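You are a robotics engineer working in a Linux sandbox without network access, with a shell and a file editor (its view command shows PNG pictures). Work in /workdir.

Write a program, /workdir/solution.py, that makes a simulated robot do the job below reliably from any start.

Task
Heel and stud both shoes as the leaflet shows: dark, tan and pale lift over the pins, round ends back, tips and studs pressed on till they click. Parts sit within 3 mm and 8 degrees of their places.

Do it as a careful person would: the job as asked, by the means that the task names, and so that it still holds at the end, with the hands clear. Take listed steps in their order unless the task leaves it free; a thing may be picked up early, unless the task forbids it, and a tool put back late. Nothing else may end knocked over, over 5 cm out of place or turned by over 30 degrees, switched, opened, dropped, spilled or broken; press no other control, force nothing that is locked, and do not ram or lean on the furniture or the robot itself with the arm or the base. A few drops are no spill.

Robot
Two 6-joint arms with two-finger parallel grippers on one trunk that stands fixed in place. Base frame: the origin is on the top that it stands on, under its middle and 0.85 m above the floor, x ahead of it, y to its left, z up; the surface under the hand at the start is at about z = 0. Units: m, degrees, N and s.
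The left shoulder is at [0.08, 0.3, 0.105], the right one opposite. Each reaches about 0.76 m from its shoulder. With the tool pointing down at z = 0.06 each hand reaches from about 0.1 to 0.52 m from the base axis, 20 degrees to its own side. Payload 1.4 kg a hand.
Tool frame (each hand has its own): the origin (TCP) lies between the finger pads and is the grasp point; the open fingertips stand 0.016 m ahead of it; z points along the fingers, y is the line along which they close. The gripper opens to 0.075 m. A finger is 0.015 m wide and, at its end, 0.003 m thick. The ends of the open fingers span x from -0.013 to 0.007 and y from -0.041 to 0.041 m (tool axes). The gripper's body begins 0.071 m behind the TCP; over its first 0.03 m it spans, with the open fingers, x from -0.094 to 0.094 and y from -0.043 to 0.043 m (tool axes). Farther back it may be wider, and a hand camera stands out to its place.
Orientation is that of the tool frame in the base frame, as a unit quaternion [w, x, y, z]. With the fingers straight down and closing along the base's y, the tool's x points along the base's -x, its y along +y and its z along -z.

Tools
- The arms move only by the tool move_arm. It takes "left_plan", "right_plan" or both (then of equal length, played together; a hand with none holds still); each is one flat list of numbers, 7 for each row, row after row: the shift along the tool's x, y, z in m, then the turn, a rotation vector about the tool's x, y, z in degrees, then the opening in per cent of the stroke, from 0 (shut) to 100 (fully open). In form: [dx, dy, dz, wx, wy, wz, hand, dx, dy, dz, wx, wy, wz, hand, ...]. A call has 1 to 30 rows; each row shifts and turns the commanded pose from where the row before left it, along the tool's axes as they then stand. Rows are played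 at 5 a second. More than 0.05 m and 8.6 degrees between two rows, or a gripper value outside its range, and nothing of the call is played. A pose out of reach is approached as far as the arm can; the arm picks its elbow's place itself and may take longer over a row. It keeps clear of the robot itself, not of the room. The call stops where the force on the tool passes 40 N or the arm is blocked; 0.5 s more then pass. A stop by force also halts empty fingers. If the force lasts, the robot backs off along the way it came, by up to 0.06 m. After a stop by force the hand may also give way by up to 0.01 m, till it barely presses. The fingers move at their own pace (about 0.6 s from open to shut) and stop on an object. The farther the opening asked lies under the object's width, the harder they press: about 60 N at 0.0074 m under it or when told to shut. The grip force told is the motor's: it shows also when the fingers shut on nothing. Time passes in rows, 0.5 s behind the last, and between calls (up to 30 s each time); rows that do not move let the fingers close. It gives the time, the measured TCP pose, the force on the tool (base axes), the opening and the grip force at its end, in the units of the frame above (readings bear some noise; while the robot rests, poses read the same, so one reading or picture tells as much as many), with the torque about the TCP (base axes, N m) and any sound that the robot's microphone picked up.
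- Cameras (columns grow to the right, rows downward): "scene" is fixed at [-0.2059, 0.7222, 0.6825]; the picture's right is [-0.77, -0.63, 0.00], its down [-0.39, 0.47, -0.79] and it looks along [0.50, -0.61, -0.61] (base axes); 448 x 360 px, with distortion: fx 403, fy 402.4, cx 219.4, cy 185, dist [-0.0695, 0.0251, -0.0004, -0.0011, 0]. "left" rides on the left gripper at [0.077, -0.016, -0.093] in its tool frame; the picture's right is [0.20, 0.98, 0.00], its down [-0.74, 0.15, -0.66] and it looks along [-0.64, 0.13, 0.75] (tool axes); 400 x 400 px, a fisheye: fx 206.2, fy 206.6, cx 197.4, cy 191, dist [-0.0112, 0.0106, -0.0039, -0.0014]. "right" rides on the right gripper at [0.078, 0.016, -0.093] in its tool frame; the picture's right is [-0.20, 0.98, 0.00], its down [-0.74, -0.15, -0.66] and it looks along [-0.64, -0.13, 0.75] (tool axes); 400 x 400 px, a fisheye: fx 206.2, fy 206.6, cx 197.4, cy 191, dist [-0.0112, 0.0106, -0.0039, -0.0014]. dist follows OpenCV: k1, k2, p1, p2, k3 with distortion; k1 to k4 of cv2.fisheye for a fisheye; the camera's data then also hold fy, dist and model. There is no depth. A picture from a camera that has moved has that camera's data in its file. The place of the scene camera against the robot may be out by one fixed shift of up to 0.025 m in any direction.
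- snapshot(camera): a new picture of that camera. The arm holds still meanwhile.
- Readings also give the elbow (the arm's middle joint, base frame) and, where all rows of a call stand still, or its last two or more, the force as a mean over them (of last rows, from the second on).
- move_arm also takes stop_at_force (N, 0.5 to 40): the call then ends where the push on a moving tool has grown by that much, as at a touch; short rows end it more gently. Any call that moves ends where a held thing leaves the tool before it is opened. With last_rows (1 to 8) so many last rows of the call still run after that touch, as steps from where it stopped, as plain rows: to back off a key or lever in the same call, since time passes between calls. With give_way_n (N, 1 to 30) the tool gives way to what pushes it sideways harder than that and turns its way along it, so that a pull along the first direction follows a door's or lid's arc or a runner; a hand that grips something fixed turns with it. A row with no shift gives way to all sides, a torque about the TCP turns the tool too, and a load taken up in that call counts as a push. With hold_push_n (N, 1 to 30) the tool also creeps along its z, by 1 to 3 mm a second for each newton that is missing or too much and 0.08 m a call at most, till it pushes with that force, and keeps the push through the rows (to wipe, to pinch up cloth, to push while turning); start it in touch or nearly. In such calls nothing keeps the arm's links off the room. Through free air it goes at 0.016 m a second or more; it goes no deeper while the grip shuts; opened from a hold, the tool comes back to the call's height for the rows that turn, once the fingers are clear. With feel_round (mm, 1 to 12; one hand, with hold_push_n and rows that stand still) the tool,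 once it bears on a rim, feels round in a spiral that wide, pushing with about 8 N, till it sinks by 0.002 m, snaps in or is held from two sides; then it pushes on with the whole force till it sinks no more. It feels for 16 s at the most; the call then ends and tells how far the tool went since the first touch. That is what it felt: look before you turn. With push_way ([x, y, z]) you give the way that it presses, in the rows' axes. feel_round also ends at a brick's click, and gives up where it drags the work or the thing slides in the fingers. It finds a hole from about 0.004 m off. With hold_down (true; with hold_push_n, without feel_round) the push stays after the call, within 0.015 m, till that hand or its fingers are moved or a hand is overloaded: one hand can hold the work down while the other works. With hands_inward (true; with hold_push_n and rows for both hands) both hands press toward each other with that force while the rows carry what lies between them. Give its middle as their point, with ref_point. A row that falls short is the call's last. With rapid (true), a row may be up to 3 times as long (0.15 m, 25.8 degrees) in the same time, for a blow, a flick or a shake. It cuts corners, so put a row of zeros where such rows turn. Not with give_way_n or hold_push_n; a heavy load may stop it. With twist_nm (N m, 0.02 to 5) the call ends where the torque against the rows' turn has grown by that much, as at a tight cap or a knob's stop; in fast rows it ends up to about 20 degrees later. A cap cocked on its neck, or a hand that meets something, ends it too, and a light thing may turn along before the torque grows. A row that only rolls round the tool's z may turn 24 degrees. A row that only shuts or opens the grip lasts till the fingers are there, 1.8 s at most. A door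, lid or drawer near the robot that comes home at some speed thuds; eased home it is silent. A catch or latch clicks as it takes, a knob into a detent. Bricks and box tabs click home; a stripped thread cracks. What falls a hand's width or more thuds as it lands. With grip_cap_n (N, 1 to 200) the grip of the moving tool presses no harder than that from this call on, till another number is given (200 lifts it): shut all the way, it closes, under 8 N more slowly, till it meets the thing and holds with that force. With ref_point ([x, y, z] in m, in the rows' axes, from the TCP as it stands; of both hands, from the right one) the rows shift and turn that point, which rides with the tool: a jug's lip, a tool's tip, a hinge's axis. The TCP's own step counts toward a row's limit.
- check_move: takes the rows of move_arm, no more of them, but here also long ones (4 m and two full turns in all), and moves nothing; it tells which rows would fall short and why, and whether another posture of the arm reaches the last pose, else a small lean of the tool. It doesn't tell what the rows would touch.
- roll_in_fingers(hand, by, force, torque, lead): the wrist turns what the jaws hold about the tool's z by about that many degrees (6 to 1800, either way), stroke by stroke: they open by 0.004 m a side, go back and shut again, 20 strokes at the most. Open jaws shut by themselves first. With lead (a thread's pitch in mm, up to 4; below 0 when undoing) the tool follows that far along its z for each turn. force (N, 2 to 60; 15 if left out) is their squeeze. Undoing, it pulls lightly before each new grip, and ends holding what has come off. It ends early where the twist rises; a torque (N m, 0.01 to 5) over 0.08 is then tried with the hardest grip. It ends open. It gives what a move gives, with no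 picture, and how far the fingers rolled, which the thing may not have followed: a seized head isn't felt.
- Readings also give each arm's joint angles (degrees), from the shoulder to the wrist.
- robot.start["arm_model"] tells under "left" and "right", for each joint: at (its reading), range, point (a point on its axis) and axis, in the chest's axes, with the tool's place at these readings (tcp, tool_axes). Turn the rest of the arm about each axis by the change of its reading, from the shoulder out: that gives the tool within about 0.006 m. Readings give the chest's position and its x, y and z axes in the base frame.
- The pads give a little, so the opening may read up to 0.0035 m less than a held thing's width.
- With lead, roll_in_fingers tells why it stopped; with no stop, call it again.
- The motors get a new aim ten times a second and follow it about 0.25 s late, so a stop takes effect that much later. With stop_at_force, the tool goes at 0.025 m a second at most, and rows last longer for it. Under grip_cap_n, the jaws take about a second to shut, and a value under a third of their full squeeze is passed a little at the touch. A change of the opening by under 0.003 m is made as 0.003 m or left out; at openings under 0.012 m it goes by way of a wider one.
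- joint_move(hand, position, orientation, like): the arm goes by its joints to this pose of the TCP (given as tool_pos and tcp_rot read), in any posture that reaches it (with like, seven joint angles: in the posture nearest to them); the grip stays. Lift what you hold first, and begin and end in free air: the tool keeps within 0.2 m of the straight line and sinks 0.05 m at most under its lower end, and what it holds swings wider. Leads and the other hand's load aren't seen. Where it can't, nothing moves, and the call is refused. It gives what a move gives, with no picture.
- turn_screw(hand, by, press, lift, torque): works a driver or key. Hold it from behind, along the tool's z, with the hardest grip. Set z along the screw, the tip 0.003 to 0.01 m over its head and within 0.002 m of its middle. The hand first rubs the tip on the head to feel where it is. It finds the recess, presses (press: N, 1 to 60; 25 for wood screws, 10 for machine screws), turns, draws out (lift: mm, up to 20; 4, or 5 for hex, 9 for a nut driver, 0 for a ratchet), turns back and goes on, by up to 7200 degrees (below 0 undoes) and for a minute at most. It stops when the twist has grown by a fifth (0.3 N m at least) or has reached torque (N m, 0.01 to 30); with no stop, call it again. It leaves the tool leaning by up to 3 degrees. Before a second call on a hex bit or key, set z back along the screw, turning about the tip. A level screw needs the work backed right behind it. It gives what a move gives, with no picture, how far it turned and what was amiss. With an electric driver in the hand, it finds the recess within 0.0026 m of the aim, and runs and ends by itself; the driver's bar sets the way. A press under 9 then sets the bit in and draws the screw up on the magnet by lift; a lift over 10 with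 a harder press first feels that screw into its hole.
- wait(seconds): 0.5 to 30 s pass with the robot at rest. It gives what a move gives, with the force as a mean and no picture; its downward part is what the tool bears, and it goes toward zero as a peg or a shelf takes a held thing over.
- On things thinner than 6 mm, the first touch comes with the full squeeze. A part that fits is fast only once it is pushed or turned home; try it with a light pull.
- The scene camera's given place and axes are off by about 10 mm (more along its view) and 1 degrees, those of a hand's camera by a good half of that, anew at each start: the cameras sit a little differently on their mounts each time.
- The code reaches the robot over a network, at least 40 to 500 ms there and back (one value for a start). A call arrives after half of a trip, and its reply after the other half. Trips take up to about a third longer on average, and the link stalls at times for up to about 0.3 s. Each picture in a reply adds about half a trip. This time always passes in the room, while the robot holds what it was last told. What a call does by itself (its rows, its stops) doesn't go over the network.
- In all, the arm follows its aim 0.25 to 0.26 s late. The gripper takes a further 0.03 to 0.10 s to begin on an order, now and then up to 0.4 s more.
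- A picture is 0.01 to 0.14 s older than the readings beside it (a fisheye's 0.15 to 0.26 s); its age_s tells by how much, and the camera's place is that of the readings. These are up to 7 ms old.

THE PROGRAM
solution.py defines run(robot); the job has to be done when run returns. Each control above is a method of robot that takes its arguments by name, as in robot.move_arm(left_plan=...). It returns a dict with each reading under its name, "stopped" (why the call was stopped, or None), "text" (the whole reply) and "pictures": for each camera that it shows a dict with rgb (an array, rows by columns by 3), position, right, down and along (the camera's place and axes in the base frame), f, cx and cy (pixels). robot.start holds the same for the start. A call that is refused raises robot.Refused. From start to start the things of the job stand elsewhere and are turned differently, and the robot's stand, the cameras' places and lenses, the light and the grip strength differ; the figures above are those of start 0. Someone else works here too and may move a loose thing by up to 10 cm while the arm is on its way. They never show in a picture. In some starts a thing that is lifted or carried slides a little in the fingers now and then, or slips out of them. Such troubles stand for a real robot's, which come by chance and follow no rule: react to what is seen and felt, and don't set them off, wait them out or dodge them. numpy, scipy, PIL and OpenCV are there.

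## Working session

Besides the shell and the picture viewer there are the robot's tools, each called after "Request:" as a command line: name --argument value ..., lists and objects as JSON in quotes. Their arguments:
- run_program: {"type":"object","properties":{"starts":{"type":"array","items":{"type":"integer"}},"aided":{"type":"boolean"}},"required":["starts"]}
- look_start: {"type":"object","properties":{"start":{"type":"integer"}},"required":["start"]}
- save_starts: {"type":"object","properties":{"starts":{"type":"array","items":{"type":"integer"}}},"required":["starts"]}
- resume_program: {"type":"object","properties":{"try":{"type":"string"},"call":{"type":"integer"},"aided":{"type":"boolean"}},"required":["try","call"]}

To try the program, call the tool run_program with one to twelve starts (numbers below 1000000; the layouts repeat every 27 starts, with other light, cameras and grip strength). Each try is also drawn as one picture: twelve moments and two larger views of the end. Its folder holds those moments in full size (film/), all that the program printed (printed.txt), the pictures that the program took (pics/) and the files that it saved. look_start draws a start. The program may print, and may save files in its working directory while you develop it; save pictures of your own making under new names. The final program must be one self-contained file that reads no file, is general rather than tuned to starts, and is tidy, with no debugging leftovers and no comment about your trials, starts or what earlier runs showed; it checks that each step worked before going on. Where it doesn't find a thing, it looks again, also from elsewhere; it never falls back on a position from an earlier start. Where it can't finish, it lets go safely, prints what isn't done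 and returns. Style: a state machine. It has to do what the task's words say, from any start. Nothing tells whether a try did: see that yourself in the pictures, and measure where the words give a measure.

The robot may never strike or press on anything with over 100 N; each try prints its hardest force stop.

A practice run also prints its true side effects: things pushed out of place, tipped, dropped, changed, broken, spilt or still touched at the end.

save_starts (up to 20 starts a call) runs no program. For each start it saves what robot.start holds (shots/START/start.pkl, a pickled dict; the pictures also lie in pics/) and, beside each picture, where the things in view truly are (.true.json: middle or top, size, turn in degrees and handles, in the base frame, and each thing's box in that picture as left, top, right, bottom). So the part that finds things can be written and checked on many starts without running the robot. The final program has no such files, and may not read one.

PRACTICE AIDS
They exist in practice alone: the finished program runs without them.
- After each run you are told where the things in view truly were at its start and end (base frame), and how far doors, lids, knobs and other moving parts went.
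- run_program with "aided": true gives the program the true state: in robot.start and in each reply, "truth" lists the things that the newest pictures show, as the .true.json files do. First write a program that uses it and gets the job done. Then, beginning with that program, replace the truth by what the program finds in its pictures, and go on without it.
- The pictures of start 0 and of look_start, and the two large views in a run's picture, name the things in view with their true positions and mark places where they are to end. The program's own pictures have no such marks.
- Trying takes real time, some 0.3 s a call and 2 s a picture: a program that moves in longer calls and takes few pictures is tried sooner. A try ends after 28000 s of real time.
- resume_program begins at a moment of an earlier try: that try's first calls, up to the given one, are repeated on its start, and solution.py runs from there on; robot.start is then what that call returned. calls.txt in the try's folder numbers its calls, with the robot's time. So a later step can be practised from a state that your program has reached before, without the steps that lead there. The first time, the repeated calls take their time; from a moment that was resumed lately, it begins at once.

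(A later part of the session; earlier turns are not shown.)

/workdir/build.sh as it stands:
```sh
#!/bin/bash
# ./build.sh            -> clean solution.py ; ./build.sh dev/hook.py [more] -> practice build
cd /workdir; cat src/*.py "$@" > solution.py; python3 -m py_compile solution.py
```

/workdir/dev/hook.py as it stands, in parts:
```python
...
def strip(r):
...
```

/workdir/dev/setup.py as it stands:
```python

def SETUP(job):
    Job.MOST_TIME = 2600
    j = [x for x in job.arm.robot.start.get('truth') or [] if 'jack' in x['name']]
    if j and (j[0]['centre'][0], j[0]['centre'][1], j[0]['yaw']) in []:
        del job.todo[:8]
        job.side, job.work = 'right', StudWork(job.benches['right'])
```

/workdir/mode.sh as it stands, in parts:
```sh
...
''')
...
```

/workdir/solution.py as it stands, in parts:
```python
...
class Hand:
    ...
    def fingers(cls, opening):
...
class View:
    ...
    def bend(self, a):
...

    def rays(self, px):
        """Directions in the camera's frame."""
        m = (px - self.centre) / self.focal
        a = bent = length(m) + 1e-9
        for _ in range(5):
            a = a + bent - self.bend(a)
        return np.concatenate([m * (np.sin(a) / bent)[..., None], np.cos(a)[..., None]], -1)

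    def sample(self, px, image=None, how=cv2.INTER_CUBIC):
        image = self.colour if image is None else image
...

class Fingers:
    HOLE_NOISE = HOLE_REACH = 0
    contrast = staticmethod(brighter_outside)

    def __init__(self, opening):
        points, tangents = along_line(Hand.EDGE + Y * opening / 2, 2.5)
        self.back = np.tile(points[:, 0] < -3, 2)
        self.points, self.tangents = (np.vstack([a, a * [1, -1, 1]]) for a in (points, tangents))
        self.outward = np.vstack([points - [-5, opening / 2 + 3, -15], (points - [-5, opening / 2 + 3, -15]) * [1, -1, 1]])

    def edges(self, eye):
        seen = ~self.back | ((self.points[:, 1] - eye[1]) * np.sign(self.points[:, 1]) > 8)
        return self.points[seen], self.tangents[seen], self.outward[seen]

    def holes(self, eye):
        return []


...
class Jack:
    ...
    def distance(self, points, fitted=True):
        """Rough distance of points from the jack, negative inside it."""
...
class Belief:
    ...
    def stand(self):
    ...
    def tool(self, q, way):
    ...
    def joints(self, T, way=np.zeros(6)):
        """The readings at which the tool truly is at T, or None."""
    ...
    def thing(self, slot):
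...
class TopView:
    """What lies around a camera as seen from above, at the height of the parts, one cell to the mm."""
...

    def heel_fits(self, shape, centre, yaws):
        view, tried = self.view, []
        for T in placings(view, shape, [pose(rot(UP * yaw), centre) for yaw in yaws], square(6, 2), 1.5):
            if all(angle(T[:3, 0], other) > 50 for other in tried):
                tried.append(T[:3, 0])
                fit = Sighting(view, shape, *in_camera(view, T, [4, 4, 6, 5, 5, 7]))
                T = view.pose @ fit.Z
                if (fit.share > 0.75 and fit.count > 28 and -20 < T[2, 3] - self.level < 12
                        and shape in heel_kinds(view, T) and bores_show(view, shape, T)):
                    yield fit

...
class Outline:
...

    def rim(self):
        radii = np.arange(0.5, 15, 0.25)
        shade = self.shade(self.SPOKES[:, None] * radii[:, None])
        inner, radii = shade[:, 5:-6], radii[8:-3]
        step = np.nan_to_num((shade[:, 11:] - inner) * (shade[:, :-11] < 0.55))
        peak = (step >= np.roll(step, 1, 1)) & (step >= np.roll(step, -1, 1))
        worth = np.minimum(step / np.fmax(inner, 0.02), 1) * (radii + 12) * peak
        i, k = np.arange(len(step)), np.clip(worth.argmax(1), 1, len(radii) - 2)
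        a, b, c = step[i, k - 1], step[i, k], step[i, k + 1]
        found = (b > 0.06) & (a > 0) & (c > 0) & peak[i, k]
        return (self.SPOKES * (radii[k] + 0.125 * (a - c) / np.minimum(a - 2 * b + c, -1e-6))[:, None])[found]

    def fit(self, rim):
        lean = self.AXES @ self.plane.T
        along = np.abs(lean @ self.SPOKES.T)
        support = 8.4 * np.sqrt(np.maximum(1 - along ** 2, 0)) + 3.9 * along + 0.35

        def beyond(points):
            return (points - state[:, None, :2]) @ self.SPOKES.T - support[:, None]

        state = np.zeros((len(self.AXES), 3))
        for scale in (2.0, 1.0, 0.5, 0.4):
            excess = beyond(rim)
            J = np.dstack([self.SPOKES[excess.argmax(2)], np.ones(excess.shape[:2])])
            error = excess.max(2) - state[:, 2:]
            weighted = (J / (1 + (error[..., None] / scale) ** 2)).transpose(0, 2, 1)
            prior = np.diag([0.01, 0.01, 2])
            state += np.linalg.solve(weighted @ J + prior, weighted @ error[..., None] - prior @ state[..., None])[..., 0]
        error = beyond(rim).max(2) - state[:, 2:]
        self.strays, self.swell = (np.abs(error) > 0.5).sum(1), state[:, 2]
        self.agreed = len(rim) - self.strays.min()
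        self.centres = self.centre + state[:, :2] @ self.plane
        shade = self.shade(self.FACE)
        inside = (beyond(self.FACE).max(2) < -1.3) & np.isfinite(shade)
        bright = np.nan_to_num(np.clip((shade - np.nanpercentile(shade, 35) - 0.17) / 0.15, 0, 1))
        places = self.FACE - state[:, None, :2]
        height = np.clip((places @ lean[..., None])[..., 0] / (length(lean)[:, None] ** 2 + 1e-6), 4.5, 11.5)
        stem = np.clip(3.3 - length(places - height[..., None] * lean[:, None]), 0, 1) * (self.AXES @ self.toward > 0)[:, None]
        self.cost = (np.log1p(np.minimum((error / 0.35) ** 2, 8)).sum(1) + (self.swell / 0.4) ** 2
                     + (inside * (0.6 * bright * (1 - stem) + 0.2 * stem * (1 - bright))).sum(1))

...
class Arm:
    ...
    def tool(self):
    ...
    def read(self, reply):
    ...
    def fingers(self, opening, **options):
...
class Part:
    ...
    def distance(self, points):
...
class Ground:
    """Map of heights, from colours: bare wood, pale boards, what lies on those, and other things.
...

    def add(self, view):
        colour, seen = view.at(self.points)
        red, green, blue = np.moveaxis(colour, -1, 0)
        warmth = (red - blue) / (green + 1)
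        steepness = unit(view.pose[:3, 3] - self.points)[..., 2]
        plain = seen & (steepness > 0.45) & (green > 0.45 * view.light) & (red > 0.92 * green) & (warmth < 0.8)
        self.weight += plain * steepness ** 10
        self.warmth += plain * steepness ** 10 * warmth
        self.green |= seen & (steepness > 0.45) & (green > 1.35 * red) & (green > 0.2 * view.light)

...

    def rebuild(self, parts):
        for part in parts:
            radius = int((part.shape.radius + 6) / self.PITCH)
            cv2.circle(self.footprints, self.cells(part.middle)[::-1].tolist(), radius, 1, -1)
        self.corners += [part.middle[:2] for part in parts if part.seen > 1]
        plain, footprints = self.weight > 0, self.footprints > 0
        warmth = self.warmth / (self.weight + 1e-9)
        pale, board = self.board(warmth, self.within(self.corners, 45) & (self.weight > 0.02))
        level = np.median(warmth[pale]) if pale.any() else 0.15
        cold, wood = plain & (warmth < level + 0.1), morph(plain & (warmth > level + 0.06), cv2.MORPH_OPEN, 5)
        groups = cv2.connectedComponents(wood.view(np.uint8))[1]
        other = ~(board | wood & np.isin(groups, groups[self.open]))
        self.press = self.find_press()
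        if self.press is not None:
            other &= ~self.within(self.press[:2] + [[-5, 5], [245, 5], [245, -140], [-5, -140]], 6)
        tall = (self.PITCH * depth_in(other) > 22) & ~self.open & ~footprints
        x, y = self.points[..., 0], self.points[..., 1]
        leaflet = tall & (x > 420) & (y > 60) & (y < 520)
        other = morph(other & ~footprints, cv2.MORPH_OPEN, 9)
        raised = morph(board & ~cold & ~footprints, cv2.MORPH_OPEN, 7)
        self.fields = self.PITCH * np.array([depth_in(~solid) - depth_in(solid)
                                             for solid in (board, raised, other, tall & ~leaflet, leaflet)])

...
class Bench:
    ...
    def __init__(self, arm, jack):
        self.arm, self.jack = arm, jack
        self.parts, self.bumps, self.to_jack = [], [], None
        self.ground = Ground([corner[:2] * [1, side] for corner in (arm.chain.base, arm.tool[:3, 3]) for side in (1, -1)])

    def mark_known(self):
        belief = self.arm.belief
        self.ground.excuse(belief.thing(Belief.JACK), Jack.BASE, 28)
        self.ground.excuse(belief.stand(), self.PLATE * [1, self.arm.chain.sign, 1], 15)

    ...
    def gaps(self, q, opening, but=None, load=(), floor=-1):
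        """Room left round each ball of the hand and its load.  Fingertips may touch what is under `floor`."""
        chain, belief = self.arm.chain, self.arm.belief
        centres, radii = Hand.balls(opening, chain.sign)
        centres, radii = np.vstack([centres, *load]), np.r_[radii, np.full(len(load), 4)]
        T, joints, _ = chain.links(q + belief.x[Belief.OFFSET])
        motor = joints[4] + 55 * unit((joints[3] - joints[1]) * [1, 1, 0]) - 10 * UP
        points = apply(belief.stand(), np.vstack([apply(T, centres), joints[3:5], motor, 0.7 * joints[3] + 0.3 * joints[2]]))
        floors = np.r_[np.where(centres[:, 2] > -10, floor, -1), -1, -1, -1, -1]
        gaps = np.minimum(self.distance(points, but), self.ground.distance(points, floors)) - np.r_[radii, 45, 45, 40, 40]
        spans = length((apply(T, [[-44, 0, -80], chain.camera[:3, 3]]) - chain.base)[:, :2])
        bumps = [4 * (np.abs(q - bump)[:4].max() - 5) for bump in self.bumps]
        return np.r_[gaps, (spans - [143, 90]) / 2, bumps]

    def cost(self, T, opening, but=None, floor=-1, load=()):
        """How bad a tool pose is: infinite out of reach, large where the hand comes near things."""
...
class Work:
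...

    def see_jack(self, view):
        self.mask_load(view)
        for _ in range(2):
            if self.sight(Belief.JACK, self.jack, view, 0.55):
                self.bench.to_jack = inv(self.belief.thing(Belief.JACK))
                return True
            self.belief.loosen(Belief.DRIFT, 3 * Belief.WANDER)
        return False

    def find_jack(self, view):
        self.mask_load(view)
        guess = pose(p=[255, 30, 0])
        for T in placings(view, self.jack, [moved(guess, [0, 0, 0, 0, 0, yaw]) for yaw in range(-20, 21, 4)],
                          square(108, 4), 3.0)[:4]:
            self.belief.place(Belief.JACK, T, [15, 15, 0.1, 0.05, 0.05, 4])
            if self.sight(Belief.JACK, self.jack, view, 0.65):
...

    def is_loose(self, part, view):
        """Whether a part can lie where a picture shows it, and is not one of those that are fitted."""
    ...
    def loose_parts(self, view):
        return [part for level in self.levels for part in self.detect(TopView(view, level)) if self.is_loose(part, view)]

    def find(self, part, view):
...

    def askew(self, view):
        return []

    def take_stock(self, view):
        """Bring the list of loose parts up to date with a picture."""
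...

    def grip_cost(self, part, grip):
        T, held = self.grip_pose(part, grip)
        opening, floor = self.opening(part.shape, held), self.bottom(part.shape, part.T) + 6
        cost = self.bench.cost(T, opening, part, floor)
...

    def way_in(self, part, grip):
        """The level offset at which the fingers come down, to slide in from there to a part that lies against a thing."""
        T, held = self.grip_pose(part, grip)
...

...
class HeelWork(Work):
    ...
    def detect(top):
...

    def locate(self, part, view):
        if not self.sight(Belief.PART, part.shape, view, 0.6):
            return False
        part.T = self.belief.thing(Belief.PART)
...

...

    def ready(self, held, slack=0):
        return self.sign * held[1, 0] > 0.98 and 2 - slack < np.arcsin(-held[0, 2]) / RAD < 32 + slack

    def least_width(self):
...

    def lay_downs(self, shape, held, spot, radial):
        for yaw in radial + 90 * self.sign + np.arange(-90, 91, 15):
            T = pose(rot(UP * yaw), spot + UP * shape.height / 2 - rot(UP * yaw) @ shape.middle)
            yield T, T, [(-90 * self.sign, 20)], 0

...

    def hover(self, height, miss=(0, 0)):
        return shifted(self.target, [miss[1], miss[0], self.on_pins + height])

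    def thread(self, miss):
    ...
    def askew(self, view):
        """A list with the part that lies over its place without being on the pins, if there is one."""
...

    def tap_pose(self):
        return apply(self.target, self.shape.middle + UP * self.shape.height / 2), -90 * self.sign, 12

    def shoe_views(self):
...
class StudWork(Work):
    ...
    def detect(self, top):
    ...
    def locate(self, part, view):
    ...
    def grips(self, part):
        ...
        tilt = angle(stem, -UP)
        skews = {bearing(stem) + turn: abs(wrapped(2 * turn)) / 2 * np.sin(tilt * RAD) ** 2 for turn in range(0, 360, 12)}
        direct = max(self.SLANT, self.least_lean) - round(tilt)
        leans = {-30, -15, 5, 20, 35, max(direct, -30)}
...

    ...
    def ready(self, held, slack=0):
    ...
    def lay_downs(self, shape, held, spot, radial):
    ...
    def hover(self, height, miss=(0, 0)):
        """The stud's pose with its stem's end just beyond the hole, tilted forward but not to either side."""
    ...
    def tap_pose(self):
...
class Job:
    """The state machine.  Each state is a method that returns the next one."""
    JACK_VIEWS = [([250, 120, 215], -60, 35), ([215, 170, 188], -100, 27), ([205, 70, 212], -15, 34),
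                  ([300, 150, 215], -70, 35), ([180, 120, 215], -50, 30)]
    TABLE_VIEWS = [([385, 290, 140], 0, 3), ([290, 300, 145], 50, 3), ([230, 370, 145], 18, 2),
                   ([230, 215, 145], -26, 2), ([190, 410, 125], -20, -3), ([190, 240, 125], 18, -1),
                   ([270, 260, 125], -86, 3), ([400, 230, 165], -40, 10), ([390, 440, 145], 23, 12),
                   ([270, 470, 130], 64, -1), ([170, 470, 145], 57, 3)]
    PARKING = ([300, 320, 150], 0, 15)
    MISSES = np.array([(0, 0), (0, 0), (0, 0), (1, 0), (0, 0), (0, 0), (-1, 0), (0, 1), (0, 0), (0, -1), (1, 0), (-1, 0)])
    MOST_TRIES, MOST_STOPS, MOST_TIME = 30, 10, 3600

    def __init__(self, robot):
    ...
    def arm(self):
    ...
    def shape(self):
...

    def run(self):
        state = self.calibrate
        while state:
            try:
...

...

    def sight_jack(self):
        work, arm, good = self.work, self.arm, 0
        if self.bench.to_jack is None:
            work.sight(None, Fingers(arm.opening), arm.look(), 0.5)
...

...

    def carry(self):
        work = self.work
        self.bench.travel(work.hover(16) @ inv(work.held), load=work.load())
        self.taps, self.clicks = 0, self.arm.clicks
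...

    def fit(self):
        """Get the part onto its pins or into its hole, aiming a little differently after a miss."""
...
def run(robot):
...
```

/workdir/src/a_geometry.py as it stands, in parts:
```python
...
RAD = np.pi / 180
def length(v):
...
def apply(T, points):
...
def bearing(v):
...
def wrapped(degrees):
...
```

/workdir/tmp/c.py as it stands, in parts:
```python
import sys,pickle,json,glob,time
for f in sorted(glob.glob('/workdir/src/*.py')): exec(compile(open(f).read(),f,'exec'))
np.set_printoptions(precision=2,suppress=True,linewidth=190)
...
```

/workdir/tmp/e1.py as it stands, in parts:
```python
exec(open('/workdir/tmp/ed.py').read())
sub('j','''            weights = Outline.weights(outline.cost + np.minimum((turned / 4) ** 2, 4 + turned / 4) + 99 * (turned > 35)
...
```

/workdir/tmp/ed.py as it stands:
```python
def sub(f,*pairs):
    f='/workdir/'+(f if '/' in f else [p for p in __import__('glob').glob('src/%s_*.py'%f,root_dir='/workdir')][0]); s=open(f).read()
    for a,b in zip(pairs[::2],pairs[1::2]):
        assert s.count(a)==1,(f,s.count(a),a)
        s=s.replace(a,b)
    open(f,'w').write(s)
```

```bash
cd /workdir && cp -r src tmp/src_before_tidy && grep -ln "\.rays(" tmp/*.py dev/*.py | head; cat > tmp/tidy1.py <<'P'
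exec(open('/workdir/tmp/ed.py').read())
sub('c', '''    def rays(self, px):
        """Directions in the camera's frame."""
        m = (px - self.centre) / self.focal
        a = bent = length(m) + 1e-9
        for _ in range(5):
            a = a + bent - self.bend(a)
        return np.concatenate([m * (np.sin(a) / bent)[..., None], np.cos(a)[..., None]], -1)

''', '')
sub('d', '''        self.points, self.tangents = (np.vstack([a, a * [1, -1, 1]]) for a in (points, tangents))
        self.outward = np.vstack([points - [-5, opening / 2 + 3, -15], (points - [-5, opening / 2 + 3, -15]) * [1, -1, 1]])
''', '''        outward = points - [-5, opening / 2 + 3, -15]
        self.points, self.tangents, self.outward = (np.vstack([a, a * [1, -1, 1]]) for a in (points, tangents, outward))
''', '''class Fingers:
    HOLE''', '''class Fingers:
    """The hand's own fingers, which show how its camera is mounted."""
    HOLE''')
sub('g', '''            state += np.linalg.solve(weighted @ J + prior, weighted @ error[..., None] - prior @ state[..., None])[..., 0]
''', '''            pull = weighted @ error[..., None] - prior @ state[..., None]
            state += np.linalg.solve(weighted @ J + prior, pull)[..., 0]
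''', '''        stem = np.clip(3.3 - length(places - height[..., None] * lean[:, None]), 0, 1) * (self.AXES @ self.toward > 0)[:, None]
''', '''        stem = np.clip(3.3 - length(places - height[..., None] * lean[:, None]), 0, 1)
        stem *= (self.AXES @ self.toward > 0)[:, None]
''', '''    def rim(self):
''', '''    def rim(self):
        """The points on the spokes at which black gives way to something brighter."""
''', '''    def fit(self, rim):
''', '''    def fit(self, rim):
        """For each axis, fit the head's silhouette to the rim, and see whether a stem shines where it should."""
''', '''    def heel_fits(self, shape, centre, yaws):
''', '''    def heel_fits(self, shape, centre, yaws):
        """Yield the believable fits of a shape near a centre."""
''')
sub('i', '''        self.ground = Ground([corner[:2] * [1, side] for corner in (arm.chain.base, arm.tool[:3, 3]) for side in (1, -1)])
''', '''        self.ground = Ground([p[:2] * [1, side] for p in (arm.chain.base, arm.tool[:3, 3]) for side in (1, -1)])
''', '''        points = apply(belief.stand(), np.vstack([apply(T, centres), joints[3:5], motor, 0.7 * joints[3] + 0.3 * joints[2]]))
''', '''        forearm = 0.7 * joints[3] + 0.3 * joints[2]
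        points = apply(belief.stand(), np.vstack([apply(T, centres), joints[3:5], motor, forearm]))
''', '''        gaps = np.minimum(self.distance(points, but), self.ground.distance(points, floors)) - np.r_[radii, 45, 45, 40, 40]
''', '''        distances = np.minimum(self.distance(points, but), self.ground.distance(points, floors))
''', '''        return np.r_[gaps, (spans''', '''        return np.r_[distances - np.r_[radii, 45, 45, 40, 40], (spans''',
'''    def add(self, view):
''', '''    def add(self, view):
        """Take in the colours of a picture, which count the more the steeper they are seen."""
''', '''    def rebuild(self, parts):
''', '''    def rebuild(self, parts):
        """Work out the solids of each height anew, leaving out the places of the known parts."""
''', '''        self.parts, self.bumps, self.to_jack = [], [], None
''', '''        self.parts, self.bumps, self.to_jack = [], [], None
''', '''    def mark_known(self):
''', '''    def mark_known(self):
        """Leave the jack's base and the arm's own mounting plate out of the map."""
''')
sub('j', '''        return [part for level in self.levels for part in self.detect(TopView(view, level)) if self.is_loose(part, view)]
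''', '''        parts = [part for level in self.levels for part in self.detect(TopView(view, level))]
        return [part for part in parts if self.is_loose(part, view)]
''', '''"""The level offset at which the fingers come down, to slide in from there to a part that lies against a thing."""''',
'''"""The level offset at which the fingers come down, to slide in to a part that lies against a thing."""''',
'''        skews = {bearing(stem) + turn: abs(wrapped(2 * turn)) / 2 * np.sin(tilt * RAD) ** 2 for turn in range(0, 360, 12)}
''', '''        lying = np.sin(tilt * RAD) ** 2
        skews = {bearing(stem) + turn: abs(wrapped(2 * turn)) / 2 * lying for turn in range(0, 360, 12)}
''', '''    def find_jack(self, view):
''', '''    def find_jack(self, view):
        """Search a picture for the jack, anywhere on the table in front of the robot."""
''', '''    def see_jack(self, view):
''', '''    def see_jack(self, view):
        """Correct the belief by a picture of the jack.  False if it does not show where it is expected."""
''', '''    def askew(self, view):
        return []
''', '''    def askew(self, view):
        """A list with the part that lies over its place without being fitted, if there is one."""
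        return []
''', '''    def askew(self, view):
        """A list with the part that lies over its place without being on the pins, if there is one."""
''', '''    def askew(self, view):
''', '''    def grip_cost(self, part, grip):
''', '''    def grip_cost(self, part, grip):
        """How cramped the hand is in a grip and above it, and how like the grip is to those that have failed."""
''', '''    def lay_downs(self, shape, held, spot, radial):
        for yaw''', '''    def lay_downs(self, shape, held, spot, radial):
        """Yield the part's pose as let go and as settled, the grips to take it again, and an extra cost."""
        for yaw''', '''    def lay_downs(self, shape, held, spot, radial):
        slant''', '''    def lay_downs(self, shape, held, spot, radial):
        """Yield the stud's pose as let go and as settled, the grips to take it again, and an extra cost."""
        slant''', '''    def locate(self, part, view):
        arm, outline''', '''    def locate(self, part, view):
        """Correct the tracked stud's pose by its outline in a picture."""
        arm, outline''', '''    def locate(self, part, view):
        if not self.sight''', '''    def locate(self, part, view):
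        """Correct the tracked part's pose by its edges and holes in a picture."""
        if not self.sight''', '''    def tap_pose(self):
        return apply(self.target, self.shape.middle''', '''    def tap_pose(self):
        """The middle of the fitted part's top, and the heading and lean of the hand that presses on it."""
        return apply(self.target, self.shape.middle''', '''    def hover(self, height, miss=(0, 0)):
        return shifted''', '''    def hover(self, height, miss=(0, 0)):
        """The part's pose at a height over the pins' ends."""
        return shifted''', '''    def ready(self, held, slack=0):
        return self.sign''', '''    def ready(self, held, slack=0):
        """Whether a part that is held so can be fitted without another grip."""
        return self.sign''')
sub('k', '''    MISSES = np.array([(0, 0), (0, 0), (0, 0), (1, 0), (0, 0), (0, 0), (-1, 0), (0, 1), (0, 0), (0, -1), (1, 0), (-1, 0)])
''', '''    MISSES = np.array([(0, 0), (0, 0), (0, 0), (1, 0), (0, 0), (0, 0),
                       (-1, 0), (0, 1), (0, 0), (0, -1), (1, 0), (-1, 0)])
''', '''    """The state machine.  Each state is a method that returns the next one."""
''', '''    """The state machine.  Each state is a method that returns the next one.

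    At first, and for each arm:  calibrate > survey
    For each place:              choose > reach > close_in > grasp > route > carry > fit > seat > verify > advance
    A part that lies wrongly:    route > turn > choose
    A check that fails:          search, rethink, forget, back_off, miss, tap, lose, inspect
    A move that is stopped:      recover
    """
''', '''    def sight_jack(self):
''', '''    def sight_jack(self):
        """Look at the jack from several sides.  True if at least two pictures agree on it."""
''', '''    def carry(self):
''', '''    def carry(self):
        """Bring the part over its place, and check that it still sits well in the fingers."""
''', '''    def run(self):
''', '''    def run(self):
        """Step through the states.  A stopped or refused move leads to `recover`, too many of them to the end."""
''')
import glob
for f in sorted(glob.glob('/workdir/src/*.py'))[1:]:
    s=open(f).read().strip('\n'); open(f,'w').write('\n\n'+s+'\n')
f='/workdir/src/a_geometry.py'; s=open(f).read().strip('\n'); open(f,'w').write(s+'\n')
P
python3 tmp/tidy1.py && ./build.sh && awk 'length>120{print FILENAME": "FNR": "length}' src/*.py; grep -n -B3 -A2 '^# -----' solution.py | head -80; python3 tmp/dry.py 0 | tail -3
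```

```text
tmp/ba2.py
13-from scipy.spatial import cKDTree
14-from scipy.spatial.transform import Rotation
15-
16:# ---------------------------------------------------------------------------- geometry
17-
18-X, Y, UP = np.eye(3)
--
101-    return length(np.maximum(excess, 0)) + np.minimum(excess.max(-1), 0)
102-
103-
104:# ---------------------------------------------------------------------------- the robot's build
105-
106-class Chain:
--
201-        return np.array([x, 0, cls.TIP - (depth - corner) / np.cos(lean * RAD)])
202-
203-
204:# ---------------------------------------------------------------------------- pictures
205-
206-def redness(colour):
--
337-        return at - middle
338-
339-
340:# ---------------------------------------------------------------------------- shapes
341-# A shape gives the edge points (with their tangents and a direction toward their outer side) and the
342-# rims of the holes that an eye at a given place sees, and says how its edges stand out in a picture.
--
498-        return (outer[..., 1] - inner[..., 1]) * red * tan
499-
500-
501:# ---------------------------------------------------------------------------- fitting a shape to a picture
502-
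503-def marks(view, shape, Z):
--
603-        return np.c_[J, swell, normals], offsets, noise, expected
604-
605-
606:# ---------------------------------------------------------------------------- calibration
607-
608-class Belief:
--
714-        self.x, self.P = self.x + gain * gaps[best], self.P - np.outer(gain, self.P[k])
715-
716-
717:# ---------------------------------------------------------------------------- finding things in a picture
718-
719-def in_camera(view, T, spread):
--
928-    return pose(rot(unit(swing + 1e-9 * X) * angle(-UP, stem)), centre)
929-
930-
931:# ---------------------------------------------------------------------------- moving an arm
932-
933-class Stopped(Exception):
--
1127-        self.play([self.aim], opening, **options)
1128-
1129-
1130:# ---------------------------------------------------------------------------- what is in an arm's way
1131-
1132-class Part:
--
1401-            raise Stopped('fell short')
1402-
1403-
1404:# ---------------------------------------------------------------------------- handling the parts
1405-
1406-class Work:
--
1975-        return [tool_pose(p, bearing(p - self.arm.chain.base), 45) for p in middles], Jack.SOLE + 9
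1976-
1977-
1978:# ---------------------------------------------------------------------------- the job
1979-
1980-class Job:
Not done: dark lift on the left shoe, dark lift on the right shoe, tan lift on the left shoe, tan lift on the right shoe, pale lift on the left shoe, pale lift on the right shoe, tip on the left shoe, tip on the right shoe, stud on the left shoe, stud on the left shoe, stud on the left shoe, stud on the left shoe, stud on the right shoe, stud on the right shoe, stud on the right shoe, stud on the right shoe
```

```bash
cd /workdir && ./mode.sh 2800 && python3 tmp/dry.py 0 | tail -1 | cut -c1-200
```

```text
real 6 robot 40 cpu 6 {}
```

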